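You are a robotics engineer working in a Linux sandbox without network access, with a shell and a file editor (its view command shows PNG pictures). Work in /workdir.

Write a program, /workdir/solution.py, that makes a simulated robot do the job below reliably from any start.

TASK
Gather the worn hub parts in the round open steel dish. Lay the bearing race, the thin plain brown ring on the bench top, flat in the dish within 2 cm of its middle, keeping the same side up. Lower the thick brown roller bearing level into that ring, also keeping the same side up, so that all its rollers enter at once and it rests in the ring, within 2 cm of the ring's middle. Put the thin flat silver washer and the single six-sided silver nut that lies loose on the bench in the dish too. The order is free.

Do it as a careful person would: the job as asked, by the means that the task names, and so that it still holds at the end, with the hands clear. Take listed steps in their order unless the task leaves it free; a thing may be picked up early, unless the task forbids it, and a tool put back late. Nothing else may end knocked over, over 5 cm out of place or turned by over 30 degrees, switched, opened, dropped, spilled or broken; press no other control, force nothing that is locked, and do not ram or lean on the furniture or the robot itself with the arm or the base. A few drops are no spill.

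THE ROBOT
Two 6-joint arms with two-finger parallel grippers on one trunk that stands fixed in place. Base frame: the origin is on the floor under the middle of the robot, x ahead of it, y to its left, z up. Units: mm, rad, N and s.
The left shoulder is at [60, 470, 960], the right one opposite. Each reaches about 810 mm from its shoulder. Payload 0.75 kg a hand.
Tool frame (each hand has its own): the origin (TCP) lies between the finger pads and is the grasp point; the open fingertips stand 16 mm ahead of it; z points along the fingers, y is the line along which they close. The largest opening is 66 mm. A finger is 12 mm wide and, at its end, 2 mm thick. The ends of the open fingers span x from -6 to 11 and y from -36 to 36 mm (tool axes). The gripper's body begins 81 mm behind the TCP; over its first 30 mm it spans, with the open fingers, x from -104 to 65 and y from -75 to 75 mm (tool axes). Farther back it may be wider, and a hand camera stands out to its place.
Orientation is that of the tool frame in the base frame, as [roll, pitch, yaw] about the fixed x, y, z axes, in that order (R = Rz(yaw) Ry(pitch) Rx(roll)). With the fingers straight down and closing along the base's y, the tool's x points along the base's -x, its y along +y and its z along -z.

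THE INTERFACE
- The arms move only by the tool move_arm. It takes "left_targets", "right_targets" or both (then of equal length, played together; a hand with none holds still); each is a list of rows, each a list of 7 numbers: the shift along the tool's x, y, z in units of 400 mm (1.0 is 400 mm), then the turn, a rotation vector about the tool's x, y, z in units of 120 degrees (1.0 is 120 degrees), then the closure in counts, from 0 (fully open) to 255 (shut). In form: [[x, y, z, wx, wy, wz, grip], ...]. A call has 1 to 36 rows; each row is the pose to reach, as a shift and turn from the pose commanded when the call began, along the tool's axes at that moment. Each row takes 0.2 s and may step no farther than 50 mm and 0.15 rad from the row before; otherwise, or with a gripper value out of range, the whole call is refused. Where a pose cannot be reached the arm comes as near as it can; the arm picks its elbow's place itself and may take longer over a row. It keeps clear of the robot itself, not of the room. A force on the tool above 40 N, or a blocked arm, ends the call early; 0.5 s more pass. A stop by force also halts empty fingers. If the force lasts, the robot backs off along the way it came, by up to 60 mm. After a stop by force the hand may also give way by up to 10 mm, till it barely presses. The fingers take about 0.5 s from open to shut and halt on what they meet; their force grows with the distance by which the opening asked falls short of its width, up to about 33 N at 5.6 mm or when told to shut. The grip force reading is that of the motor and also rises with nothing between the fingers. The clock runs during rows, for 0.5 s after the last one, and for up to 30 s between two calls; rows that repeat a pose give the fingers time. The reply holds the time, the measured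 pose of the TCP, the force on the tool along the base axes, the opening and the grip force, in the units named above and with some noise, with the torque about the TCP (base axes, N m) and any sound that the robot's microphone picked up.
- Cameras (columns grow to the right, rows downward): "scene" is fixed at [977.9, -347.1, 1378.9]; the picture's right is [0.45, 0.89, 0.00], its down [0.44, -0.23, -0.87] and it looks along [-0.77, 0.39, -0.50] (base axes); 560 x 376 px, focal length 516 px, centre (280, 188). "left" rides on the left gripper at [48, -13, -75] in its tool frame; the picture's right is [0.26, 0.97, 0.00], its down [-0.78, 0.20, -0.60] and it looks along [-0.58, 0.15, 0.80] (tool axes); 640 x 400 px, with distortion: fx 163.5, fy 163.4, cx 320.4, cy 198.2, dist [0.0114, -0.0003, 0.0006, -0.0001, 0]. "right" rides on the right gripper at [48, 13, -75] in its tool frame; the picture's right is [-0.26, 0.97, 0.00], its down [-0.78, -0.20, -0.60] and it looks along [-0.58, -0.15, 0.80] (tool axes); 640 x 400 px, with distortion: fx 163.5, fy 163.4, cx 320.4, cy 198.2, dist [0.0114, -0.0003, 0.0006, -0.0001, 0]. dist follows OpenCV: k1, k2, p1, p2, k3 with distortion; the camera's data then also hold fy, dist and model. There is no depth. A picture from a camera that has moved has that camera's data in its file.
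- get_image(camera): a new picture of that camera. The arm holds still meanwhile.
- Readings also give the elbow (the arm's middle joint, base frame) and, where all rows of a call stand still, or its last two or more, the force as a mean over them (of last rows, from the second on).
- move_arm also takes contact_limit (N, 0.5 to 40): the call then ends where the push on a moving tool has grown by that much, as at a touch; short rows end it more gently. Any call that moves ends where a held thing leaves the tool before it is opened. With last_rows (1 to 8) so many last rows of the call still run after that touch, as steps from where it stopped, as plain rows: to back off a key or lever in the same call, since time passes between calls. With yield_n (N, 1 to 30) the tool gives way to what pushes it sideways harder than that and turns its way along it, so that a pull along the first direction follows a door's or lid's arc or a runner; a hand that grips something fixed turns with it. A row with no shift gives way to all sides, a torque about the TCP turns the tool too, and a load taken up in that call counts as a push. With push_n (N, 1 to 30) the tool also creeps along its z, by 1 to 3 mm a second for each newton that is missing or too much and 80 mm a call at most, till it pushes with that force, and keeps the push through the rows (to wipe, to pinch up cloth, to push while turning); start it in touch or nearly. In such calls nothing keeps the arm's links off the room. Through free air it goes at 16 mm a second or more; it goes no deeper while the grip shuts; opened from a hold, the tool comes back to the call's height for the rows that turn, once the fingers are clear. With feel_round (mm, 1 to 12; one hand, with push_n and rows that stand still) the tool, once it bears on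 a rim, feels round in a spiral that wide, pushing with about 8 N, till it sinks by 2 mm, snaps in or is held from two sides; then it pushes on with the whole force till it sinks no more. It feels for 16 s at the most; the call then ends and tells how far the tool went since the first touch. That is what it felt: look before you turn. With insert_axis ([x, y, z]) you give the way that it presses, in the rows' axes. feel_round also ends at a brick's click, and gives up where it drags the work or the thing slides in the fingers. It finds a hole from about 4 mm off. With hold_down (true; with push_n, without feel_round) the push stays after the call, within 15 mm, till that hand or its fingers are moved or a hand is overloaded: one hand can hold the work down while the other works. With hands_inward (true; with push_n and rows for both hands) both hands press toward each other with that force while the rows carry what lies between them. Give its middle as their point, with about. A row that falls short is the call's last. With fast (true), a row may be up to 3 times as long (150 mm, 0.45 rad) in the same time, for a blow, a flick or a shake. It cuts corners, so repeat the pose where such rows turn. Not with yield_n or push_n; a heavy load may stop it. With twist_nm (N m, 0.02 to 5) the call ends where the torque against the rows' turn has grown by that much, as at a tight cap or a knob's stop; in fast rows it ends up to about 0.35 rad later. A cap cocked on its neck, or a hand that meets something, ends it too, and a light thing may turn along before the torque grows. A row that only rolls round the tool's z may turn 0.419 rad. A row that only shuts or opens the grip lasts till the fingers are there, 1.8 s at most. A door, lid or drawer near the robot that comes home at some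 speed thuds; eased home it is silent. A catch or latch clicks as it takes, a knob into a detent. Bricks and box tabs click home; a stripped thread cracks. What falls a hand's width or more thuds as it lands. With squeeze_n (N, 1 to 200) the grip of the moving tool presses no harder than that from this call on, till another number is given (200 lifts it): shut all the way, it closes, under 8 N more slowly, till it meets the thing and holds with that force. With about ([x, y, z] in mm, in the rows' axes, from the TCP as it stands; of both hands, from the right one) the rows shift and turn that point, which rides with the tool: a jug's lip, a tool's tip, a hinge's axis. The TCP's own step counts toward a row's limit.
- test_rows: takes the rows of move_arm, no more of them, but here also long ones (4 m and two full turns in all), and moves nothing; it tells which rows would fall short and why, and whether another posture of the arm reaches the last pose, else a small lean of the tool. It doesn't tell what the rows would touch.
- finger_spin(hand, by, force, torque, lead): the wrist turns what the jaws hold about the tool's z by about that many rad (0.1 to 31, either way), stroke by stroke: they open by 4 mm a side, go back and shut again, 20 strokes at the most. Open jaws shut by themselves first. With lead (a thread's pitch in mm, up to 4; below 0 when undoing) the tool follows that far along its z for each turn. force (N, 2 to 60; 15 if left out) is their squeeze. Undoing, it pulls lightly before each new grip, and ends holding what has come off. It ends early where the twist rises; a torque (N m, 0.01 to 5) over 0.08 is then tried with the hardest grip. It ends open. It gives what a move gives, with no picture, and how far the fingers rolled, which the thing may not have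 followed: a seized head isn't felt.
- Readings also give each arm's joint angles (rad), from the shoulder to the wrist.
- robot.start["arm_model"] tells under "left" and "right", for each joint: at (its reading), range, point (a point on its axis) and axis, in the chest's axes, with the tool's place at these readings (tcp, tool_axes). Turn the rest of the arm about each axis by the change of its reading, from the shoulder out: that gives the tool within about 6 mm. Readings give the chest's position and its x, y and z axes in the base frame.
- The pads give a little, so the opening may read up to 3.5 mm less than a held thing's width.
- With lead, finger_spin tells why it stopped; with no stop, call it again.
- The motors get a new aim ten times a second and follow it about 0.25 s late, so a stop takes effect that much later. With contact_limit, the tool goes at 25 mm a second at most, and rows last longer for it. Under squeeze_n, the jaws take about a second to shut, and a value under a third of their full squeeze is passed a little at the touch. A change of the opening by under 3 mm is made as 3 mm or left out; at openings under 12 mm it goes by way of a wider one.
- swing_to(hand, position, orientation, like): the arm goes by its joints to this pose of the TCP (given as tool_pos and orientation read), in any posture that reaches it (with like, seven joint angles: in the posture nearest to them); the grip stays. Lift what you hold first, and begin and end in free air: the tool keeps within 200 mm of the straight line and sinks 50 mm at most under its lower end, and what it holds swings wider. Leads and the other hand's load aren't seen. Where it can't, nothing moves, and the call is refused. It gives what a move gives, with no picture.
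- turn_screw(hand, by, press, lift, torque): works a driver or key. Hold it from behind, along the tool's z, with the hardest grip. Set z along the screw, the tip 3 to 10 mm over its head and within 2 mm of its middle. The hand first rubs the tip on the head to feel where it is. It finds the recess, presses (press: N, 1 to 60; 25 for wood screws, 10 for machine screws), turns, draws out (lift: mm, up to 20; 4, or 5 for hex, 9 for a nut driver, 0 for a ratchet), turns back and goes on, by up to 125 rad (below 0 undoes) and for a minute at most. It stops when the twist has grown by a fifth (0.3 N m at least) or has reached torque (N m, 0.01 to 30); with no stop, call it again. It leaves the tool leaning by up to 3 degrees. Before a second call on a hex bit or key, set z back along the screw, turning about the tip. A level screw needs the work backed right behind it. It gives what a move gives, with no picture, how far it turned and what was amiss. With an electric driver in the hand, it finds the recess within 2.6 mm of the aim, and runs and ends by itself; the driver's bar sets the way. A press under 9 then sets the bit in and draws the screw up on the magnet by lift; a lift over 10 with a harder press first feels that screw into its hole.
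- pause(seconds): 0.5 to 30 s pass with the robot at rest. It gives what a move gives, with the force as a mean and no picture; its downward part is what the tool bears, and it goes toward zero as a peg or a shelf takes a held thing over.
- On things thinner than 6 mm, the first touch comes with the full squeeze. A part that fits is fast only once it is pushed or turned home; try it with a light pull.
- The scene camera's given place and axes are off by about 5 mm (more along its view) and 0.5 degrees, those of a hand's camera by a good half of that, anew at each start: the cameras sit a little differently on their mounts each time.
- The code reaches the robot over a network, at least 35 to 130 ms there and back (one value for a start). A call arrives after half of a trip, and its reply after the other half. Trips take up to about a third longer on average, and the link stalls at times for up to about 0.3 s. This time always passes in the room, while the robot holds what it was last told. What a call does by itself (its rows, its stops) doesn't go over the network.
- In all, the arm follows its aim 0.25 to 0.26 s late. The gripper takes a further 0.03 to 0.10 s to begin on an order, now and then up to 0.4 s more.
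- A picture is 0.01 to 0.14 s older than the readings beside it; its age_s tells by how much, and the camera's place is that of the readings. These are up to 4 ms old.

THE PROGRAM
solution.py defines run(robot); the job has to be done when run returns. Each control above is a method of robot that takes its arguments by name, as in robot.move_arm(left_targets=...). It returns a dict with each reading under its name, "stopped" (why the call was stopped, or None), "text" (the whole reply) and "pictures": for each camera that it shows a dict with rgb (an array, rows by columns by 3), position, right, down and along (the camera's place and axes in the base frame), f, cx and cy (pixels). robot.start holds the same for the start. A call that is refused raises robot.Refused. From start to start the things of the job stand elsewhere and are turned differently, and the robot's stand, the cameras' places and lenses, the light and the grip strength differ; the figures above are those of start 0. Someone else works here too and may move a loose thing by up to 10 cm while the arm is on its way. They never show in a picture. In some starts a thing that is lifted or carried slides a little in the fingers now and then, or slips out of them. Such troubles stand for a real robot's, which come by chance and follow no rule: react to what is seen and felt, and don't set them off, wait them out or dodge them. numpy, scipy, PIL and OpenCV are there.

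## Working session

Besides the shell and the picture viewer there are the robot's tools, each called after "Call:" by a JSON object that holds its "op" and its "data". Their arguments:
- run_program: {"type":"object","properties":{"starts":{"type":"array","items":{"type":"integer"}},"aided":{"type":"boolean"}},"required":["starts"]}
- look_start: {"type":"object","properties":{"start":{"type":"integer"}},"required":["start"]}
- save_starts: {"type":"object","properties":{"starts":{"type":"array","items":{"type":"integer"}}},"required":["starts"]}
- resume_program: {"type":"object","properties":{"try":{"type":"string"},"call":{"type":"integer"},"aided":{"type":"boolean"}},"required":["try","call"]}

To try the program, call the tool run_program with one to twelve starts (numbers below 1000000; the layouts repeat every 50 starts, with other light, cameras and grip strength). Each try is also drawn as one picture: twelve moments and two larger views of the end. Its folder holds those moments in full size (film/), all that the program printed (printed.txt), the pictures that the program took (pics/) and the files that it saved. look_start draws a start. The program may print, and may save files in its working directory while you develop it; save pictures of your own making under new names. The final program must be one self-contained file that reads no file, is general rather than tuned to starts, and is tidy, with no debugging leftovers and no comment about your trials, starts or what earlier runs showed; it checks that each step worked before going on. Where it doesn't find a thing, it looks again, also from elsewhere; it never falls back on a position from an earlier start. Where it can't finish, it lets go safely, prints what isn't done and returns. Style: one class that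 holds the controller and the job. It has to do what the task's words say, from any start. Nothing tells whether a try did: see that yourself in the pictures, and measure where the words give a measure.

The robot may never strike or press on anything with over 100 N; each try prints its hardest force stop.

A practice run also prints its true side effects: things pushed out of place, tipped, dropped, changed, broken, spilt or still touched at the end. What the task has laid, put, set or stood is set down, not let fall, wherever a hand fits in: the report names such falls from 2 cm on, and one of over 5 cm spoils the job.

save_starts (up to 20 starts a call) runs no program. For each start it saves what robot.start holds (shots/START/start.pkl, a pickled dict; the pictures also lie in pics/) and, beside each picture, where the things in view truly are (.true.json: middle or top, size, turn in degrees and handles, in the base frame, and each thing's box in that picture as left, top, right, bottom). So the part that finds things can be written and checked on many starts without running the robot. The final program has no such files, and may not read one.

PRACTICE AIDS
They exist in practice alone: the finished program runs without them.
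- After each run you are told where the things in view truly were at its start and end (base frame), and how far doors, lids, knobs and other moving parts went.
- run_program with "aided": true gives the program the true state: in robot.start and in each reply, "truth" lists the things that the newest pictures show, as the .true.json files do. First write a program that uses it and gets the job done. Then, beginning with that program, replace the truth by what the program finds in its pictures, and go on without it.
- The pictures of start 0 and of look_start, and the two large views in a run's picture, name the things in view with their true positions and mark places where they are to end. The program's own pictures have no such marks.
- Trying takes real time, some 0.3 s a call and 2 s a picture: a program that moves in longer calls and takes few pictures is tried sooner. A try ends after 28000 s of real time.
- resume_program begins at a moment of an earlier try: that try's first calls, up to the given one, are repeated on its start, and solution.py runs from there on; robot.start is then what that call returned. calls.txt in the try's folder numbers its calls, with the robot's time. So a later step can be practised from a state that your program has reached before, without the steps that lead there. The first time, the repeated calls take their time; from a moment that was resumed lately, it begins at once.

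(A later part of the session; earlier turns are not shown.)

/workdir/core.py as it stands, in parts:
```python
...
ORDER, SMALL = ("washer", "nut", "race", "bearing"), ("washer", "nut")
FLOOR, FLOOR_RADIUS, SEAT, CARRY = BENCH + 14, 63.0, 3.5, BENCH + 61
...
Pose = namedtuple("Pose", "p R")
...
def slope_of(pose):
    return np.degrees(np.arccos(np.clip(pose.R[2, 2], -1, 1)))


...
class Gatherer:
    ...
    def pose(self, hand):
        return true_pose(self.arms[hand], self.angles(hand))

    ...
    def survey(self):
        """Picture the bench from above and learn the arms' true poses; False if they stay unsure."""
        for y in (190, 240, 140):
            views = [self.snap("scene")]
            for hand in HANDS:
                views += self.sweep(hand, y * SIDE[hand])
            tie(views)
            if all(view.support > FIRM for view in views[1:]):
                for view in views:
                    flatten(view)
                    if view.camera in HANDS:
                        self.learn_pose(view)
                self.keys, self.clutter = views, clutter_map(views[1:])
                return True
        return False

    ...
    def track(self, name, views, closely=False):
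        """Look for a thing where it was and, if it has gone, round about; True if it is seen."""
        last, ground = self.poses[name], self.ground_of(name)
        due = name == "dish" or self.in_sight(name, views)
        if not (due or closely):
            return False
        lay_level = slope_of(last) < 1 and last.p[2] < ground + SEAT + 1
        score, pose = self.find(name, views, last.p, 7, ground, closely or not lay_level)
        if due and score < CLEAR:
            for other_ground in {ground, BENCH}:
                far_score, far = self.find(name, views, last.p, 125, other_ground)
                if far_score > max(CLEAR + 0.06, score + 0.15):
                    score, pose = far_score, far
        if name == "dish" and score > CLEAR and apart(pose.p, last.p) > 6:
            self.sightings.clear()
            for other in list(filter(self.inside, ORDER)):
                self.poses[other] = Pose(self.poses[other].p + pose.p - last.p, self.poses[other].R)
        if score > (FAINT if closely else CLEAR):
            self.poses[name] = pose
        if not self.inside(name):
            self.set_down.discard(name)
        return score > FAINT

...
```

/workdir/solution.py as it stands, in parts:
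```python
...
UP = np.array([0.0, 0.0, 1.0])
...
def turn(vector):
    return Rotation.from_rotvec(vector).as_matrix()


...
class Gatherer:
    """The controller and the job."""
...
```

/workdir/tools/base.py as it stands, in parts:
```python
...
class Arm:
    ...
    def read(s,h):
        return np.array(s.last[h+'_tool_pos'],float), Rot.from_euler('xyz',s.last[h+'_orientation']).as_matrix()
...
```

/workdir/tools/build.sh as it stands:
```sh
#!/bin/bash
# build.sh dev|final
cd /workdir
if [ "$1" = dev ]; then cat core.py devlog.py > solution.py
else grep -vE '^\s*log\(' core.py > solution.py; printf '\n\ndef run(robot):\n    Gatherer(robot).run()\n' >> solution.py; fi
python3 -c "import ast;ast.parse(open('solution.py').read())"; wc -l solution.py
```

```bash
cd /workdir && sed -n 860,1300p core.py
```

```text
                self.poses[other] = Pose(self.poses[other].p + pose.p - last.p, self.poses[other].R)
        if score > (FAINT if closely else CLEAR):
            self.poses[name] = pose
        if not self.inside(name):
            self.set_down.discard(name)
        return score > FAINT

    def track_all(self, views, target):
        """Bring all known things up to date; True if the target is seen."""
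        seen = {}
        for name in THINGS:
            if name in self.poses:
                closely = name == target and name != "dish"
                seen[name] = self.track(name, views + self.sightings.get(name, []), closely)
        return seen.get(target, False)

    def remember(self, name, views):
        """Keep the views that have shown a part tilted, as one view alone tells its tilt poorly."""
        if slope_of(self.poses[name]) > 6:
            self.sightings[name] = views

    def forget(self, name):
        self.poses.pop(name, None)
        self.sightings.pop(name, None)
        self.set_down.discard(name)

    def measure_grip(self, name, view, grip):
        """The grip as the hand's camera shows it; the part is then masked out of the view."""
        thing, tool = THINGS[name], self.pose(view.camera)
        R = tool.R @ grip.R.T
        part = Pose(tool.p - R @ grip.p, R)
        if name not in SMALL:
            steps = np.arange(-10.5, 11, 1.5)
            shifts = np.stack(np.meshgrid(steps, [-1.5, 0, 1.5], steps), -1).reshape(-1, 3)
            tops = part.p + R[:, 2] * thing.height + shifts @ R.T
            options = []
            for roll in (-0.1, 0, 0.1):
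                for pitch in np.arange(-4, 5) * 0.12:
                    tilt = R @ turn([roll, pitch, 0])
                    penalty = 0.008 * np.linalg.norm(shifts, axis=1) + 0.2 * np.hypot(roll, pitch)
                    options.append((tilt, tops - tilt[:, 2] * thing.height, penalty))
            score, seen = refine(thing, [view], ranked_poses(thing, [view], options)[0], loose=True)
            log("grip", name, score, R.T @ (seen.p - part.p), np.degrees(turn_of(R.T @ seen.R)))
            if score > CLEAR:
                part = seen
        view.mask &= ~outline(view, thing, part, [0, thing.height], 1.5)
        return Pose(part.R.T @ (tool.p - part.p), part.R.T @ tool.R)

    def scene_view(self):
        view = self.snap("scene")
        view.p, view.R = self.keys[0].p, self.keys[0].R
        return view

    def nearer_hand(self, point):
        return min(HANDS, key=lambda hand: apart(point, self.arms[hand].shoulder)
                   - 120 * (hand == self.active))

    def view_of(self, hand, point, skew):
        """Look at a point of the bench from above and a little aside."""
        way = (point - self.arms[hand].shoulder)[:2]
        lean = np.interp(np.linalg.norm(way), (450, 750), (0.05, 0.6))
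        R = leaning(np.arctan2(way[1], way[0]) + skew, lean)
        spot = point[:2] - 110 * R[:2, 2] - 25 * way / np.linalg.norm(way)
        self.travel(hand, Pose(np.r_[spot, BENCH + 140], R))
        return self.look(hand)

    def hunt(self, name, around=None):
        """Look for a lost thing: round where it was, at the dish from both sides, then all over."""
        self.forget(name)
        grounds = (BENCH, FLOOR) if "dish" in self.poses else (BENCH,)
        stations = [] if around is None else [(around, False)]
        stations += [(self.poses["dish"].p, True)] if "dish" in self.poses else []
        stations += [(np.array([x, y, BENCH]), False) for y in (-60, -320, 180) for x in (330, 540)]
        finds = []
        for point, both_hands in stations:
            hands = [self.nearer_hand(point)]
            if both_hands:
                hands = sorted(HANDS, key=lambda hand: hand != self.active)
            views = [self.view_of(hand, point, skew) for hand in hands for skew in (0.4, -0.4)]
            self.track_all(views, None)
            for tumbled in (False, name != "dish"):
                finds += [(*self.find(name, views, point, 140, ground, tumbled), views)
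                          for ground in grounds]
                score, pose, witnesses = max(finds, key=lambda found: found[0])
                if score > SURE:
                    break
            if score > SURE:
                break
        if score > CLEAR - 0.1:
            self.poses[name] = pose
            self.remember(name, witnesses)
        return name in self.poses

    # ---- planning ----

    def goals(self, name, among=ORDER):
        """Poses in the dish where the part may be set down among the others, each with a cost."""
        if name == "bearing":
            return [(Pose(self.poses["race"].p + UP * SEAT, LEVEL), 0.0)]
        others = {n: self.poses[n].p for n in among if n != name and self.inside(n)}
        places, costs = places_in_dish(name, np.r_[self.poses["dish"].p[:2], FLOOR], others)
        return [(Pose(places[k], LEVEL), costs[k]) for k in np.argsort(costs)]

    def spare_goals(self, name):
        """Places on the bench that parts were taken from, the better the nearer to both hands."""
        others = {n: pose for n, pose in self.poses.items() if n != name}
        return [(Pose(p, LEVEL), abs(p[1]) / 20) for p in self.free_places
                if clearance(p + circle(12) * THINGS[name].radius, others) > 12]

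    def stance(self, hand, name, goals, grip, opening, rise):
        """The cheapest way for a hand with this grip to have the part at one of the goals."""
        arm, best = self.arms[hand], SimpleNamespace(cost=np.inf)
        points = hand_points(hand, THINGS[name].held[0], opening)
        others = {n: pose for n, pose in self.poses.items() if n != name}
        if goals and self.in_race(name, goals[0][0].p) and slope_of(goals[0][0]) < 6:
            del others["race"]
        for goal, extra in goals:
            toward = np.arctan2(*(goal.p - arm.shoulder)[1::-1])
            for skew in SKEWS:
                cost = extra + 2.5 * skew ** 2 + 1.5 * np.arccos(-grip.R[2, 2])
                if cost >= best.cost:
                    break
                p, R = holding(goal, toward + skew, grip)
                cost += max(strain(arm, p, R), strain(arm, p + UP * rise, R))
                cost += sum(6 for q, S in self.failed_stances
                            if apart(p, q) < 20 and np.linalg.norm(turn_of(R.T @ S)) < 0.3)
                if cost < best.cost:
                    cost += crowding(p + points @ R.T, others)
                if cost < best.cost:
                    best = SimpleNamespace(cost=cost, hand=hand, goal=goal, grip=grip,
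                                           heading=toward + skew, tool=Pose(p, R))
        return best

    def lying(self, name):
        """A part's pose for gripping, which is upright also for a nut on its side."""
        p, R = self.poses[name]
        if name == "nut" and slope_of(self.poses[name]) > 60:
            return Pose(p + R[:, 2] * THINGS[name].height / 2 - UP * THINGS[name].radius, LEVEL)
        return Pose(p, R)

    def plan(self, name, goals):
        """The cheapest pair of stances, at the part and at a goal, with its cost."""
        thing, best = THINGS[name], (np.inf, None, None)
        at_rim = apart(self.poses[name].p, self.poses["dish"].p) < 110
        rise = CARRY - 3 - self.ground_of(name) if at_rim else 30
        for hand in HANDS:
            for side in thing.sides:
                grips = [grip_on(thing, lean, side) for lean in LEANS]
                picks = [self.stance(hand, name, [(self.lying(name), 0)], grip, thing.opening, rise)
                         for grip in grips]
                if min(pick.cost for pick in picks) == np.inf:
                    continue
                puts = [self.stance(hand, name, goals, grip, thing.release, 40) for grip in grips]
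                for lean, pick in zip(LEANS, picks):
                    for other_lean, put in zip(LEANS, puts):
                        cost = pick.cost + put.cost
                        if name == "washer":
                            cost += 4 * abs(lean - other_lean) + 8 * lean ** 2
                        if cost < best[0] and (name == "washer" or lean == other_lean):
                            best = cost, pick, put
        log("plan", name, best[0], best[1] and (best[1].hand, np.degrees(np.arccos([-best[1].grip.R[2, 2], -best[2].grip.R[2, 2]])), "%.1f %.1f" % (best[1].cost, best[2].cost)))
        return best

    # ---- handling ----

    def within_reach(self, hand, pose):
        """The pose, drawn in toward the shoulder as far as the arm needs."""
        arm = self.arms[hand]
        wrist = pose.p - arm.hand_length * pose.R[:, 2] - arm.shoulder
        out, room = np.hypot(*wrist[:2]), np.sqrt(max(580 ** 2 - wrist[2] ** 2, 200 ** 2))
        return Pose(pose.p - np.r_[wrist[:2], 0] * max(0, 1 - room / out), pose.R)

    def travel(self, hand, pose):
        """Take an empty hand to a pose above everything, with the other one out of the way."""
        if self.active not in (None, hand):
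            self.park(self.active)
        self.active = hand
        for _ in range(3):
            if self.follow(hand, [self.within_reach(hand, pose)], step=25.0):
                return

    def back_off(self, hand):
        """Draw the hand up and back from the work, and open it."""
        p, R = self.pose(hand)
        up = np.r_[p[:2], max(p[2], min(p[2] + 36, CARRY + 16))]
        away = self.within_reach(hand, Pose(up + UP * 14 - 60 * R[:, 2], R))
        if not self.follow(hand, [(up, R), away], step=12.0):
            self.follow(hand, [away], step=12.0)
        self.set_fingers(hand, OPEN)

    def bear_down(self, hand, lowest, step=3.0):
        """Lower the hand step by step until it no longer sinks, or is down to the given height."""
        p, R = self.pose(hand)
        while p[2] > lowest:
            self.follow(hand, [(p - UP * step, R)], free=False)
            height = self.pose(hand).p[2]
            if height > p[2] - 0.4 * step:
                break
            p = np.r_[p[:2], height]

    def let_go(self, hand, opening):
        """Open the fingers, first lowering whatever is still between them until it bears."""
        if self.arms[hand].closure == 255 and self.width(hand) > 1.5:
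            self.bear_down(hand, BENCH + 18, step=7.0)
        self.set_fingers(hand, max(opening, self.width(hand) + 5))

    def holds(self, hand, name):
        least, most = THINGS[name].held
        return self.arms[hand].closure == 255 and least < self.width(hand) < most

    def undisturbed(self, before):
        """Whether all things lie as before; a propped one's tilt is known less well."""
        pairs = [(pose, self.poses[name]) for name, pose in before.items()]
        return all(apart(old.p, new.p) < 8
                   and old.R[:, 2] @ new.R[:, 2] > (0.99 if slope_of(old) < 6 else 0.95)
                   for old, new in pairs)

    def pick(self, name, stance):
        """Close in on a part, looking at it twice, and grip it; True if it is held."""
        thing, hand, before = THINGS[name], stance.hand, dict(self.poses)
        p, R = stance.tool
        self.travel(hand, Pose(np.r_[p[:2], max(p[2] + 30, CARRY)] - 60 * R[:, 2], R))
        for close in (False, True):
            if close:
                self.settle(hand, p + self.lying(name).R[:, 2] * 28, R, across=2.5, upright=5)
            seen = self.track_all([self.look(hand)], name)
            p, R = holding(self.lying(name), stance.heading, stance.grip)
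            reachable = strain(self.arms[hand], p, R) < stance.cost + 4
            if not (seen and reachable and self.undisturbed(before)):
                if close:
                    self.back_off(hand)
                if not seen:
                    self.hunt(name, around=self.poses[name].p)
                return False
        self.set_fingers(hand, thing.opening)
        above = p + UP * 4 * (name == "washer")
        self.follow(hand, [(above, R)], step=8.0)
        if self.pose(hand).p[2] < above[2] + 7:
            self.settle(hand, above, R, across=1.6, upright=1.3 if name == "bearing" else 1.8)
            if name == "washer":
                self.follow(hand, [(p - UP * 4, R)], step=3.0, free=False)
            self.shut(hand, thing.squeeze)
            log("closed", self.width(hand), self.reply[hand + "_grip_force"], self.pose(hand).p - p)
            if self.holds(hand, name):
                return True
            self.set_fingers(hand, thing.opening)
        self.failed_stances.append(Pose(p, R))
        self.back_off(hand)
        self.hunt(name, around=self.poses[name].p)
        return False

    def carry(self, hand, stance):
        """Lift the held part and bring it over its goal, checking its height before the rim."""
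        (p, R), (end, end_R) = self.pose(hand), stance.tool
        top = end[2] - stance.goal.p[2] + CARRY
        low, over = np.r_[p[:2], max(p[2], top - CARRY + BENCH + 30)], np.r_[end[:2], top]
        near_dish = apart(np.linspace(p, over, 40), self.poses["dish"].p) < 170
        share = np.argmax(np.r_[near_dish, True]) / 40
        between = Pose(np.r_[(p + share * (over - p))[:2], top],
                       R @ turn(share * turn_of(R.T @ end_R)))
        if self.follow(hand, [(low, R), between] if share > 0.1 else [between], step=15.0):
            self.settle(hand, *between, across=8, upright=4, tries=2)
            if self.width(hand) > 0.5:
                self.follow(hand, [(over, end_R)], step=15.0)

    def lower(self, name, stance, come_what_may):
        """From over its goal, look, aim and lower the held part; True once it stands there."""
        hand, to_dish = stance.hand, stance.goal.p[2] > BENCH + 5
        for close in (False, True):
            if not self.holds(hand, name):
                return False
            view, before = self.look(hand), dict(self.poses)
            stance.grip = self.measure_grip(name, view, stance.grip)
            if to_dish and name == "bearing":
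                seen = self.track_all([view], "race")
                stance.goal = self.goals(name)[0][0]
            else:
                seen = (self.track_all([view], "dish")
                        or self.track("dish", [view, self.scene_view()]))
            p, R = holding(stance.goal, stance.heading, stance.grip)
            ready = self.undisturbed(before) and strain(self.arms[hand], p, R) < np.inf
            if not (come_what_may or ready and (seen or close or not to_dish)):
                return False
            if not close:
                self.settle(hand, p + UP * (CARRY - stance.goal.p[2]), R, across=3.5, upright=8)
                hover = 15 if name == "bearing" else 8
                self.settle(hand, p + UP * hover, R, across=1.6, upright=3.5)
        if name == "bearing":
            self.settle(hand, p + UP * 11, R, across=0.9, upright=2.5)
        elif apart(self.pose(hand).p, p) > 2.5:
            self.settle(hand, np.r_[p[:2], self.pose(hand).p[2]], R, across=1.6, upright=3.5)
        self.follow(hand, [(p - UP * 2.5, R)], step=4.0, free=False)
        log("before", self.pose(hand).p - p)
        self.bear_down(hand, p[2] - 6)
        log("down", self.pose(hand).p - p)
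        return self.holds(hand, name) and (come_what_may or self.pose(hand).p[2] < p[2] + 6.5)

    def put(self, name, stance):
        """Set the held part down at its goal, or else on the bench; False if it is lost."""
        thing, hand = THINGS[name], stance.hand
        for attempt in range(6):
            self.carry(hand, stance)
            if self.lower(name, stance, come_what_may=attempt == 5):
                self.set_fingers(hand, max(thing.release, self.width(hand) + 5))
                x, y, z = stance.goal.p
                self.poses[name] = Pose(np.array([x, y, min(z, FLOOR)]), LEVEL)
                return True
            if not self.holds(hand, name):
                break
            held_so = stance.grip, thing.release, 40
            again = self.stance(hand, name, self.goals(name), *held_so)
            if again.cost > TOO_TIGHT or attempt > 2:
                again = self.stance(hand, name, self.spare_goals(name), *held_so)
            stance = again if again.cost < np.inf else stance
        self.let_go(hand, thing.release)
        return False

    def confirm(self, name, hand):
        """Leave a part and see whether it lies as set down; the bearing's seat takes more views."""
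        views = []
        if name == "bearing":
            p, R = self.pose(hand)
            self.follow(hand, [(p + UP * 30, R)], step=12.0)
            views.append(self.look(hand))
        self.back_off(hand)
        views.append(self.look(hand))
        if name != "bearing" and self.track_all(views, name):
            return True
        for skew in (0.4, -0.4):
            views.append(self.view_of(hand, self.poses[name].p, skew))
            if self.track_all(views, name):
                self.remember(name, views)
                return True
        return False

    def move(self, name, aside):
        """One try at taking a part to its place, or aside to where it can be gripped anew."""
        cost, pick, put = self.plan(name, [] if aside else self.goals(name))
        if cost > TOO_TIGHT and not aside and self.lies_well(name):
            self.set_down.add(name)
            return
        if cost > TOO_TIGHT:
            relay = self.plan(name, self.spare_goals(name))
            if relay[0] < cost - 30 and apart(relay[2].goal.p, self.poses[name].p) > 30:
                cost, pick, put = relay
        if pick is None or not self.pick(name, pick):
            return
        if not self.inside(name):
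            self.free_places.append(np.r_[self.poses[name].p[:2], BENCH])
        self.forget(name)
        placed = self.put(name, put)
        last = self.pose(pick.hand).p
        if not placed:
            self.back_off(pick.hand)
        found = placed and self.confirm(name, pick.hand) or self.hunt(name, around=last)
        if placed and found and self.inside(name):
            self.set_down.add(name)

    def seated(self):
        pose = self.poses.get("bearing")
        return (pose is not None and self.in_race("bearing", pose.p)
                and slope_of(pose) < 6 and pose.p[2] < FLOOR + SEAT + 4)

    def lies_well(self, name):
        """Whether a part lies as it should; a small one also has to leave room for the race."""
        if not self.inside(name):
            return False
        pose = self.poses[name]
        if name == "race":
            middle, most = (self.poses["bearing"].p, 18.5) if self.seated() else (pose.p, 16.0)
            return slope_of(pose) < 4 and apart(middle, self.poses["dish"].p) < most
        if name == "bearing":
            return self.seated() and self.lies_well("race")
        so_far = SMALL[:SMALL.index(name) + 1]
        return self.inside("race") or any(cost < 7 for _, cost in self.goals("race", so_far))

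    def missing(self):
        return [name for name in ORDER if not (name in self.set_down and self.lies_well(name))]

    def gather(self):
        for name in THINGS:
            score, pose = self.find(name, self.keys, WORK_MIDDLE, WORK_REACH, BENCH)
            if score > CLEAR:
                self.poses[name] = pose
        tries = Counter()
        while "dish" in self.poses or self.hunt("dish"):
            missing = self.missing()
            due = [name for name in missing
                   if tries[name] < 12 and (name != "bearing" or "race" not in missing)]
            if not due:
                break
            name = due[0]
            tries[name] += 1
            aside = name == "race" and self.inside("bearing")
            log("=====", "bearing" if aside else name, tries[name], aside)
            if name in self.poses:
                self.move("bearing" if aside else name, aside)
            elif not self.hunt(name):
                tries[name] += 5

    def run(self):
        try:
            if self.survey():
                self.gather()
        except self.robot.Refused as refusal:
            print("The robot refused a move:", refusal)
            if self.active:
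                self.let_go(self.active, 0)
                self.back_off(self.active)
        if self.active:
            self.park(self.active)
        missing = self.missing()
        print("Not in place: " + ", ".join(missing) if missing else "All parts are in the dish.")
```

```bash
cd /workdir && cat tools/ev.py; for r in 035 036 037 038; do python3 tools/ev.py $r; done | awk '{print $1, $8,$9,$10,$11,$12}' | sort -k6 | tail -40; tail -30 runs/038_start224/out.txt
```

```text
import sys,glob,pickle,numpy as np,re
NAMES=dict(dish='parts dish',race='worn bearing race',bearing='used outer wheel bearing',washer='flat washer',nut='large hex nut')
for run in sorted(sum([glob.glob('/workdir/runs/%s*'%a) for a in sys.argv[1:]],[])):
    try: V=pickle.load(open(run+'/views.pkl','rb'))
    except Exception: print(run,'no views'); continue
    out=open(run+'/out.txt').read()
    t=V[-1]['truth']; s=''
    if t:
        d=np.array(t[NAMES['dish']]['centre']); r=np.array(t[NAMES['race']]['centre'])
        for n in list(NAMES)[1:]:
            c=np.array(t[NAMES[n]]['centre'])
            s+=' %s d%.0f r%.0f z%.0f t%s |'%(n,np.linalg.norm((c-d)[:2]),np.linalg.norm((c-r)[:2]),c[2],t[NAMES[n]]['tilt'])
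    print(run.split('/')[-1],s,''.join(m[0] for m in re.findall(r'===== (\w+)',out)),'slips',out.count('left the tool'),'stops',out.count('STOP')-out.count('left the tool'),'hunts',sum('hunt' in v['tag'] for v in V)//2,out.splitlines()[-1][:30])
035_start200 bearing d3 r0 z926 t0
035_start201 bearing d15 r0 z926 t0
037_start215 bearing d8 r0 z926 t0
037_start217 bearing d5 r0 z926 t0
038_start220 bearing d10 r0 z926 t0
038_start221 bearing d3 r0 z926 t0
038_start226 bearing d9 r0 z926 t0
038_start228 bearing d14 r0 z926 t0
038_start229 bearing d9 r1 z926 t0
035_start202 bearing d14 r0 z926 t1
035_start203 bearing d15 r0 z926 t1
035_start204 bearing d9 r0 z927 t1
035_start205 bearing d17 r1 z926 t1
035_start206 bearing d12 r0 z926 t1
035_start207 bearing d13 r0 z926 t1
036_start205 bearing d7 r1 z926 t1
037_start210 bearing d9 r0 z926 t1
037_start211 bearing d7 r0 z926 t1
037_start212 bearing d11 r0 z926 t1
037_start213 bearing d9 r0 z926 t1
037_start214 bearing d9 r1 z926 t1
037_start216 bearing d8 r0 z926 t1
037_start218 bearing d12 r0 z926 t1
037_start219 bearing d13 r0 z926 t1
038_start222 bearing d14 r0 z926 t1
038_start223 bearing d11 r0 z926 t1
038_start225 bearing d4 r0 z926 t1
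038_start227 bearing d9 r0 z926 t1
035_start208 bearing d12 r1 z926 t2
035_start209 bearing d10 r0 z926 t2
038_start224 bearing d10 r1 z927 t5
   89 t154 r to [490.9  47.4 960.1] err [ 0.4 -0.4 -1.1] [-0.3  0.1  0. ] el 0.85 F [0 1 4] w 55.4 25.3
   90 look r sup 270 shift [-4.1 -1.6 -1.6] twist [ 0.1 -0.1  0.1] cpu 0.6
       grip bearing 0.82 [-0.1  0.1  0.1] [0.3 0.3 0. ]
       find dish 7 0.54 [490.2  61.6 900. ] 0.00
       find race 7 0.49 [491.7  48.2 914. ] 0.00
       find washer 7 0.89 [458.9  92.3 914. ] 0.00
   91 t155 r nu [490.8  47.3 956. ] err [1.6 0.4 0.4] [-0.3 -0.  -0.1] el 0.85 F [6 5 7] w 55.4 24.8
   92 t156 r nu [490.8  47.3 956. ] err [-2.2 -1.4 -5.8] [-1.1  0.9  0.3] el 0.87 F [-16 -18  -4] w 55.4 24.5
   93 t157 r nu [490.8  47.3 956. ] err [1.  2.  2.7] [-0.1  0.2 -0.1] el 0.84 F [-22 -26  -7] w 55.4 24.7
   94 t158 r nu [490.8  47.3 956. ] err [0.7 0.7 0.3] [-0.5  0.4 -0. ] el 0.84 F [9 9 6] w 55.4 25.2
   95 t159 r nu [490.8  47.3 956. ] err [-2.  -0.3 -2.2] [-1.1  1.   0.3] el 0.84 F [-14 -14  -4] w 55.4 24.5
   96 t161 r to [490.8  47.3 942.5] err [0.8 0.8 4.4] [ 0.5 -0.4 -0.1] el 0.91 F [13 15  0] w 55.4 24.8
       before [0.8 0.8 1.9]
   97 t162 r to [491.6  48.1 943.9] err [1.3 1.2 2.8] [ 0.6 -0.6 -0. ] el 0.91 F [-15 -16   1] w 55.4 25.1
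       down [2.1 2.  1.7]
   99 t165 r to [493.   49.6 976.4] err [ 0.5 -0.5 -1.7] [ 0.  -0.2  0. ] el 0.85 F [ -2  -3 -10] w 65.9 0.1
  100 look r sup 339 shift [-4.3 -1.7 -1.6] twist [ 0.  -0.1  0.1] cpu 0.7
  101 t168 r to [ 468.1   18.8 1036.2] err [0.  0.3 0.5] [ 0.3 -0.  -0.1] el 1.00 F [20 22  4] w 65.9 0.0
  103 look r sup 981 shift [-4.2 -1.6 -1.5] twist [ 0.  -0.1  0.1] cpu 0.9
  104 t172 r to [ 456.9  -22.3 1040. ] err [ 0.1 -0.1 -1.3] [ 0.2 -0.2 -0. ] el 0.75 F [-19 -16  -8] w 65.9 0.0
  105 look r sup 747 shift [-4.4 -2.  -1.4] twist [ 0.  -0.1  0.1] cpu 0.8
       find dish 7 0.82 [489.3  60.6 900. ] 0.00
       find race 7 0.48 [494.5  51.7 914. ] 0.00
       find race 125 0.48 [494.5  51.7 914. ] 0.00
       find race 125 0.16 [388.5  -6.8 900. ] 0.00
       find bearing 7 0.73 [495.   52.1 918.9] 5.54
       find washer 7 1.00 [458.8  92.5 914. ] 0.00
       find nut 7 0.87 [539.8  58.5 914. ] 0.00
  106 t178 r to [ 330. -400. 1100.] err [1.1 1.1 0. ] [-0.3  0.1  0.1] el 1.75 F [14  5  7] w 65.9 0.1
All parts are in the dish.
```

```bash
cd /workdir && for d in runs/02[5-9]_* runs/03[0-8]_*; do [ -f $d/out.txt ] && echo "$(basename $d) $(grep 'find bearing' $d/out.txt | tail -1) :: $(grep 'down' $d/out.txt | tail -1)"; done > /tmp/a.txt; for r in 025 026 027 028 029 030 031 032 033 034 035 036 037 038; do python3 tools/ev.py $r; done | awk '{print $1, $12}' > /tmp/b.txt; join /tmp/b.txt /tmp/a.txt | tr -s ' ' | sort -k2,2 | tail -70
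```

```text
025_start151 t0 find bearing 7 0.67 [ 471.5 -273.7 903.5] 0.00 :: down [ 0.5 -0.6 -0.1]
025_start152 t0 find bearing 7 0.76 [ 374.4 -376.7 900. ] 0.00 :: down [ 1.9 1.3 -0.2]
025_start153 t0 find bearing 7 0.76 [ 377.8 -252. 900. ] 0.00 :: down [-1.3 0. -1.6]
026_start151 t0 find bearing 7 0.91 [ 471.4 -275.9 900. ] 0.00 :: down [ 1. -0.4 -1.2]
027_start151 t0 find bearing 7 0.92 [ 471.4 -276. 900. ] 0.00 :: down [1.9 0.1 0.2]
028_start151 t0 find bearing 7 0.85 [ 531.7 -157.9 917.5] 0.00 :: down [-0.6 1.4 0.5]
029_start152 t0 find bearing 7 0.76 [ 369.9 -377.9 900. ] 0.00 :: down [0.8 0.3 1. ]
029_start153 t0 find bearing 7 0.87 [487.2 -97.1 917.5] 0.00 :: down [1.1 1.6 0.2]
031_start163 t0 find bearing 7 0.63 [ 423.4 -279.2 900. ] 0.00 :: down [ 1.3 1.1 -0.9]
031_start164 t0 find bearing 7 0.77 [490.7 -45.6 917.5] 0.00 :: down [0.3 2.7 0.6]
032_start167 t0 find bearing [225. 450.] 0.88 [ 462. -247.2 900. ] 0.00 ::
033_start104 t0 find bearing [225. 450.] 0.75 [ 532.1 -250.9 900. ] 0.00 ::
033_start160 t0 find bearing 7 0.79 [ 459. -215.6 900. ] 0.00 ::
033_start167 t0 find bearing [225. 450.] 0.88 [ 462. -247.2 900. ] 0.00 ::
034_start160 t0 find bearing 7 0.74 [511.3 -53.5 917.5] 0.00 :: down [2.1 1.8 2.2]
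035_start200 t0 find bearing 7 0.91 [526.6 -4.5 917.5] 0.00 :: down [ 1.1 -1. 0.7]
035_start201 t0 find bearing 7 0.76 [ 534. -141.2 917.5] 0.00 :: down [1.7 0.2 0.7]
037_start215 t0 find bearing 7 0.64 [ 478.8 -127.7 917.5] 0.00 :: down [-0.2 0.1 1.8]
037_start217 t0 find bearing 7 0.79 [512.1 -37.8 917.5] 0.00 :: down [1.4 1.2 1.4]
038_start220 t0 find bearing 7 0.71 [ 479.7 -168.3 917.5] 0.00 :: down [-0.1 0.9 -0.2]
038_start221 t0 find bearing 7 0.80 [524.4 -73. 917.5] 0.00 :: down [1.6 1.6 0.3]
038_start226 t0 find bearing 7 0.71 [ 440.8 -120.9 917.5] 0.00 :: down [ 1.1 1. -0.7]
038_start228 t0 find bearing 7 0.81 [478.6 20.8 917.5] 0.00 :: down [2.1 1.3 0.1]
038_start229 t0 find bearing 7 0.72 [ 444.2 -135.4 917.5] 0.00 :: down [ 1. 0.3 -0.4]
029_start157 t1 find bearing 7 0.72 [459.2 -74.4 917.5] 0.00 :: down [ 0.7 0.5 -0.2]
030_start152 t1 find bearing 7 0.66 [483.3 -62.8 917.5] 0.00 :: down [0.7 0.7 1.7]
031_start160 t1 find bearing 7 0.53 [411. -74.5 918.8] 3.14 :: down [0. 0.1 1.9]
031_start167 t1 find bearing 7 0.73 [510.3 -36.6 917.5] 0.00 :: down [1.1 1.7 0.4]
031_start168 t1 find bearing 7 0.78 [ 492.3 -186.8 917.5] 0.00 :: down [ 0.1 0.1 -0.2]
035_start202 t1 find bearing 7 0.71 [484.3 -67.3 917.5] 0.00 :: down [2.1 1.5 0.2]
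035_start203 t1 find bearing 7 0.73 [490. -89. 917.5] 0.00 :: down [0.9 1.9 1. ]
035_start204 t1 find bearing 7 0.75 [583.9 2.9 918.6] 2.12 :: down [0.5 1.4 1.7]
035_start205 t1 find bearing 7 0.69 [490.3 -34.7 920.5] 1.86 :: down [1.6 2.3 4. ]
035_start206 t1 find bearing 7 0.73 [ 501.8 -142.5 917.5] 0.00 :: down [0.3 0.6 1.3]
035_start207 t1 find bearing 7 0.75 [468.9 -71.9 917.5] 0.00 :: down [0.9 1.1 0.4]
036_start205 t1 find bearing 7 0.72 [460.2 -50.4 917.5] 0.00 :: down [1.1 1. 0.9]
037_start210 t1 find bearing 7 0.76 [503.8 -58.6 917.5] 0.00 :: down [1.4 1.2 0.4]
037_start211 t1 find bearing 7 0.79 [483.5 59.6 918.6] 1.33 :: down [3.1 2. 1.5]
037_start212 t1 find bearing 7 0.75 [512.5 -81.7 917.5] 0.00 :: down [0.3 0.5 1. ]
037_start213 t1 find bearing 7 0.67 [ 466.3 -135.3 917.5] 0.00 :: down [0.5 1.2 0.3]
037_start214 t1 find bearing 7 0.73 [504.3 -45.6 917.5] 0.00 :: down [1.2 1.2 1.1]
037_start216 t1 find bearing 7 0.76 [530.8 58.8 918.2] 2.14 :: down [ 0.9 -0.2 0.6]
037_start218 t1 find bearing 7 0.76 [ 492.5 -191.8 917.5] 0.00 :: down [ 1.1 -0.2 0.1]
037_start219 t1 find bearing 7 0.64 [480.7 -69.4 917.5] 0.00 :: down [1.1 1.3 1.4]
038_start222 t1 find bearing 7 0.72 [ 533.7 -129.8 917.5] 0.00 :: down [0.9 0.2 0.4]
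038_start223 t1 find bearing 7 0.70 [466.7 -67.2 917.5] 0.00 :: down [1. 1.2 0.4]
038_start225 t1 find bearing 7 0.77 [558.6 22.1 917.5] 0.00 :: down [0.7 1.9 1.2]
038_start227 t1 find bearing 7 0.75 [441.2 -33.3 917.5] 0.00 :: down [ 0.7 1.1 -0.5]
025_start157 t19 find bearing 7 0.53 [455.1 -77.1 917.5] 0.00 :: down [ 0.6 -0.3 -1.6]
031_start161 t2 find bearing 7 0.85 [479.9 54.9 918.3] 2.61 :: down [ 0.8 -1.5 1.4]
035_start208 t2 find bearing 7 0.83 [459. 106.9 918.3] 2.15 :: down [ 2.5 -0.4 2.4]
035_start209 t2 find bearing 7 0.72 [ 425.7 -170.6 917.5] 0.00 :: down [ 1. 1.6 -0.1]
025_start156 t29 find bearing 7 0.67 [ 504.7 -158.6 928. ] 28.77 :: down [ 0.5 1.4 -0.4]
025_start158 t3 find bearing 7 0.70 [469.8 112.4 917.5] 0.00 :: down [ 1.9 -1.5 1.3]
038_start224 t5 find bearing 7 0.73 [495. 52.1 918.9] 5.54 :: down [2.1 2. 1.7]
029_start156 t79 find bearing 125 0.20 [397. -59.9 900. ] 0.00 :: down [0.2 0.7 0.3]
```

```bash
cd /workdir && python3 - <<'E'
s=open('core.py').read()
s=s.replace("and slope_of(pose) < 6 and pose.p[2] < FLOOR + SEAT + 4)","and slope_of(pose) < 4 and pose.p[2] < FLOOR + SEAT + 4)")
s=s.replace('''"""Picture the bench from above and learn the arms' true poses; False if they stay unsure."""''','''"""Picture the bench from above and learn the arms' true poses; False if that fails."""''')
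s=s.replace('''            for other in list(filter(self.inside, ORDER)):
                self.poses[other] = Pose(self.poses[other].p + pose.p - last.p, self.poses[other].R)
''','''            for other in list(filter(self.inside, ORDER)):
                p, R = self.poses[other]
                self.poses[other] = Pose(p + pose.p - last.p, R)
''')
open('core.py','w').write(s)
E
tools/build.sh dev; awk 'length>100' core.py | grep -v 'log('; cat devlog.py | head -80
```

```text
1356 solution.py


import pickle, time
np.set_printoptions(precision=1, suppress=True, linewidth=200)
VIEWS = []; CUR = ['']
def slim(v):
    return {k: x for k, x in vars(v).items() if k not in ('grain', 'valid', 'detail', 'field')}
def truth(robot_reply, name):
    for t in robot_reply.get('truth', []):
        if t['name'] == name: return np.array(t['centre'])
class Spy:
    def __init__(s, robot): s.r = robot; s.start = robot.start; s.Refused = robot.Refused; s.truth = {t['name']: t for t in robot.start.get('truth', [])}; s.n = 0
    def __getattr__(s, name):
        def call(**kw):
            r = getattr(s.r, name)(**kw); s.n += 1
            for t in r.get('truth', []): s.truth[t['name']] = t
            if r['stopped']: print('   STOP', s.n, name, r['stopped'])
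            for k in r:
                if 'sound' in k or 'heard' in k: print('   SOUND', s.n, k, r[k])
            return r
        return call
_snap = Gatherer.snap
def snap(self, camera):
    v = _snap(self, camera); v.call = self.robot.n; v.mounts = {h: self.arms[h].mount for h in HANDS}; v.poses = {k: tuple(x) for k, x in self.poses.items()}; v.tag = ' '.join([f.name for f in __import__('traceback').extract_stack() if f.name in ('survey', 'pick', 'put', 'hunt', 'move', 'confirm')][-1:] + [CUR[0]]); v.truth = {k: dict(t) for k, t in self.robot.truth.items()}; VIEWS.append(v)
    if len(VIEWS) > 9: VIEWS[-3] = SimpleNamespace(**slim(VIEWS[-3]))
    return v
Gatherer.snap = snap
def _report(self, hand, what, p1, R1):
    p, R = self.pose(hand); arm = self.arms[hand]
    print('  %3d t%.0f' % (self.robot.n, self.reply['time_s']), hand[0], what, p1, 'err', p - p1, np.degrees(turn_of(R @ R1.T)), 'el %.2f' % self.angles(hand)[2], 'F', np.round(self.reply[hand + '_wrist_force']).astype(int), 'w', self.width(hand), self.reply[hand + '_grip_force'])
_follow = Gatherer.follow
def follow(self, hand, poses, *a, **kw):
    r = _follow(self, hand, poses, *a, **kw); _report(self, hand, 'to', *poses[-1]); return r
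Gatherer.follow = follow
_nudge = Gatherer.nudge
def nudge(self, hand, p, R, *a, **kw):
    r = _nudge(self, hand, p, R, *a, **kw); _report(self, hand, 'nu', p, R); return r
Gatherer.nudge = nudge
_look = Gatherer.look
def look(self, hand, *a, **kw):
    t = time.process_time(); v = _look(self, hand, *a, **kw); arm = self.arms[hand]
    print('  %3d look' % self.robot.n, hand[0], 'sup', v.support, 'shift', arm.shift, 'twist', np.degrees(turn_of(arm.twist)), 'cpu %.1f' % (time.process_time() - t)); return v
Gatherer.look = look
DRIVES = []
_drive = Gatherer.drive
def drive(self, hand, path, free=True, **kw):
    arm = self.arms[hand]; rec = dict(hand=hand, start=self.angles(hand), aim0=arm.aim.copy(), path=np.array(path), free=free, closure=arm.closure, part=CUR[0], width=self.width(hand), n=self.robot.n)
    r = _drive(self, hand, path, free, **kw)
    rec.update(done=r, now=self.angles(hand), aim1=arm.aim.copy(), played=PLAYED[0]); DRIVES.append(rec); ARMS.update(self.arms); return r
Gatherer.drive = drive
PLAYED = [None]; ARMS = {}
_play = Gatherer.play
def play(self, hand, aims, **kw):
    r = _play(self, hand, aims, **kw); PLAYED[0] = self.arms[hand].aim.copy(); return r
Gatherer.play = play
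def dump():
    pickle.dump((DRIVES, {h: {k: v for k, v in vars(a).items() if k != 'fixes'} for h, a in ARMS.items()}), open('drives.pkl', 'wb'))
    pickle.dump([slim(v) for v in VIEWS], open('views.pkl', 'wb'))

def log(*a):
    if a[0] == '=====': CUR[0] = a[1]
    print('      ', *[('%.2f' % x if isinstance(x, (float, np.floating)) else x) for x in a])
def run(robot):
    import builtins, traceback; out = open('out.txt', 'w'); _p = builtins.print; builtins.print = lambda *a, **k: _p(*a, file=out, flush=True)
    g = Gatherer(Spy(robot))
    try:
        g.run()
    except Exception:
        _p(traceback.format_exc()); print(traceback.format_exc())
    finally:
        dump(); builtins.print = _p; _p(open('out.txt').read().splitlines()[-1])

FULL = dict(dish='parts dish', race='worn bearing race', bearing='used outer wheel bearing', washer='flat washer', nut='large hex nut')
_hunt = Gatherer.hunt
def hunt(self, name, around=None):
    r = _hunt(self, name, around); t = self.robot.truth.get(FULL[name], {})
    print('   HUNT', name, self.poses[name].p if r else None, '%.0f' % slope_of(self.poses[name]) if r else '', 'TRUE', t.get('centre'), t.get('tilt'), t.get('foot_top_z')); return r
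Gatherer.hunt = hunt
_inverse = inverse
def inverse(arm, p, R, angles, limits=(-9, 9)):
```

Call:
{"op": "run_program", "data": {"starts": [224], "aided": true}}

```text
start 224: the program ran to its end; ended at 207 s after 126 calls; force stops 0; side effects: none; picture: runs/039_start224/film.png
truly, at the start (base frame, mm): worn bearing race middle [336.0, 118.0, 907.0], turned -88.0 degrees; dish top [489.0, 64.0, 914.0], turned -91.0 degrees; used outer wheel bearing middle [473.0, -174.0, 908.0], turned 58.0 degrees; flat washer middle [355.0, 188.0, 901.0], turned 29.0 degrees; parts dish middle [489.0, 64.0, 921.0], turned -91.0 degrees; large hex nut middle [370.0, 0.0, 905.0], turned -90.0 degrees; hand ratchet middle [550.0, 418.0, 910.0], turned -90.0 degrees; battery pack middle [680.0, 299.0, 921.0], turned 97.0 degrees; grease brush middle [399.0, 563.0, 904.0], turned -89.0 degrees
truly, at the end (base frame, mm): worn bearing race middle [505.0, 65.0, 921.0], turned -78.0 degrees; dish top [492.0, 65.0, 914.0], turned -88.0 degrees; used outer wheel bearing middle [505.0, 65.0, 926.0], turned 48.0 degrees; flat washer middle [458.0, 96.0, 915.0], turned 34.0 degrees; parts dish middle [492.0, 65.0, 921.0], turned -88.0 degrees; large hex nut middle [449.0, 63.0, 919.0], turned -37.0 degrees; short socket middle [593.0, -456.0, 917.0], turned -111.0 degrees; short socket middle [599.0, -436.0, 917.0], turned -131.0 degrees; short socket middle [604.0, -416.0, 917.0], turned -107.0 degrees; short socket middle [610.0, -395.0, 917.0], turned -139.0 degrees; short socket middle [618.0, -374.0, 918.0], turned -35.0 degrees; short socket middle [624.0, -350.0, 918.0], turned -109.0 degrees; short socket middle [633.0, -324.0, 918.0],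 turned -105.0 degrees; short socket middle [641.0, -296.0, 918.0], turned -103.0 degrees; deep socket middle [669.0, -342.0, 935.0], turned -85.0 degrees; socket tray middle [654.0, -318.0, 919.0], turned -105.0 degrees
truly, parts that move: cordless ratchet trigger slides from 0 (shut) to 4 (open) mm: -0 at the start, -0 to -0 on the way, -0 at the end; hand ratchet reverse lever turns from -30 (shut) to 30 (open) degrees: -30 at the start, -30 to -30 on the way, -30 at the end; hand ratchet drive square turns from 0 (shut) to 360 (open) degrees: -0 at the start, -0 to -0 on the way, -0 at the end; universal joint head turns from -28 (shut) to 28 (open) degrees: 13 at the start, 13 to 13 on the way, 13 at the end
All parts are in the dish.
```

```bash
cd /workdir && python3 tools/ev.py 039; tail -32 runs/039_start224/out.txt
```

```text
039_start224  race d13 r0 z921 t0 | bearing d13 r0 z926 t1 | washer d46 r56 z915 t0 | nut d43 r56 z919 t0 | wnrbb slips 1 stops 0 hunts 1 All parts are in the dish.
       grip bearing 0.72 [-0.  0. -0.] [-0.1  0.2 -0. ]
       find dish 7 0.51 [495.7  63.3 900. ] 0.00
       find dish 125 0.51 [494.7  63.2 900. ] 0.00
       find race 7 0.48 [501.7  59.6 914. ] 0.00
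       find race 125 0.48 [501.7  59.7 914. ] 0.00
       find race 125 0.11 [555.  -51.7 900. ] 0.00
       find washer 7 0.90 [458.8  91.9 914. ] 0.00
       find nut 7 0.65 [449.7  59.5 914. ] 0.00
  111 t185 r nu [500.9  57.2 957.1] err [-0.1  1.1 -1.4] [ 0.1 -0.   0.1] el 0.91 F [4 5 6] w 55.0 24.0
  112 t186 r nu [500.9  57.2 957.1] err [-0.5  1.5  2.1] [-0.2  0.2  0.1] el 0.90 F [-20 -22  -6] w 55.0 24.7
  113 t187 r nu [500.9  57.2 957.1] err [ 1.  -0.  -0.1] [-0.1  0.2  0.3] el 0.91 F [-10  -8  -1] w 55.0 23.9
  114 t188 r nu [500.9  57.2 957.1] err [ 2.1 -0.1  1.7] [-0.3 -0.1 -0.4] el 0.90 F [-20 -23  -6] w 55.0 23.6
  115 t189 r nu [500.9  57.2 957.1] err [-0.1  1.   1.4] [-0.1  0.3  0.1] el 0.90 F [0 0 2] w 55.0 23.9
  116 t191 r to [500.9  57.2 943.6] err [0.5 1.8 3.8] [ 0.3 -0.3 -0. ] el 0.94 F [6 5 8] w 55.0 24.0
       before [0.5 1.8 1.3]
  117 t192 r to [501.3  59.  944.5] err [0.6 0.6 3. ] [ 0.2 -0.4  0.1] el 0.94 F [ 6  6 10] w 55.0 23.9
       down [1.1 2.4 1.4]
  119 t195 r to [501.3  60.8 977.9] err [-0.1  0.4 -0.8] [ 0.1  0.3 -0. ] el 0.86 F [-1 -1 -9] w 65.9 0.0
  120 look r sup 367 shift [-4.7 -1.6 -1.5] twist [ 0.  -0.1  0.1] cpu 0.8
  121 t198 r to [ 475.4   26.1 1032.9] err [0.1 0.6 0.5] [ 0.2 -0.1  0.2] el 1.06 F [18 23  3] w 65.9 0.1
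  123 look r sup 910 shift [-4.5 -1.3 -1.1] twist [ 0.1 -0.1  0.1] cpu 0.9
  124 t202 r to [ 461.   -18.4 1040. ] err [ 0.1 -1.   0.7] [ 0.1 -0.1 -0.1] el 0.74 F [-24 -21 -13] w 65.9 0.2
  125 look r sup 1012 shift [-4.7 -1.8 -1.3] twist [ 0.  -0.1  0.1] cpu 0.9
       find dish 7 0.79 [491.8  61.9 900. ] 0.00
       find race 7 0.50 [506.1  62.4 914. ] 0.00
       find race 125 0.50 [506.1  62.4 914. ] 0.00
       find race 125 0.17 [387.8  -7.9 900. ] 0.00
       find bearing 7 0.76 [505.7  61.8 918.6] 1.87
       find washer 7 1.01 [458.6  91.9 914. ] 0.00
       find nut 7 0.92 [449.6  59.6 914. ] 0.00
  126 t207 r to [ 330. -400. 1100.] err [ 0.3  1.  -1.9] [-0.4  0.1  0.1] el 1.76 F [13  5  7] w 65.9 0.1
All parts are in the dish.
```

```bash
cd /workdir && tools/build.sh dev && cat >> solution.py <<'E'

_confirm = Gatherer.confirm
_N = [0]
def confirm(self, name, hand):
    r = _confirm(self, name, hand)
    if name == 'bearing' and r and _N[0] == 0:
        _N[0] = 1
        p, R = self.poses[name]; self.poses[name] = Pose(p + UP, turn([0.06, 0.05, 0]))
    return r
Gatherer.confirm = confirm
E
```

```text
1356 solution.py
```

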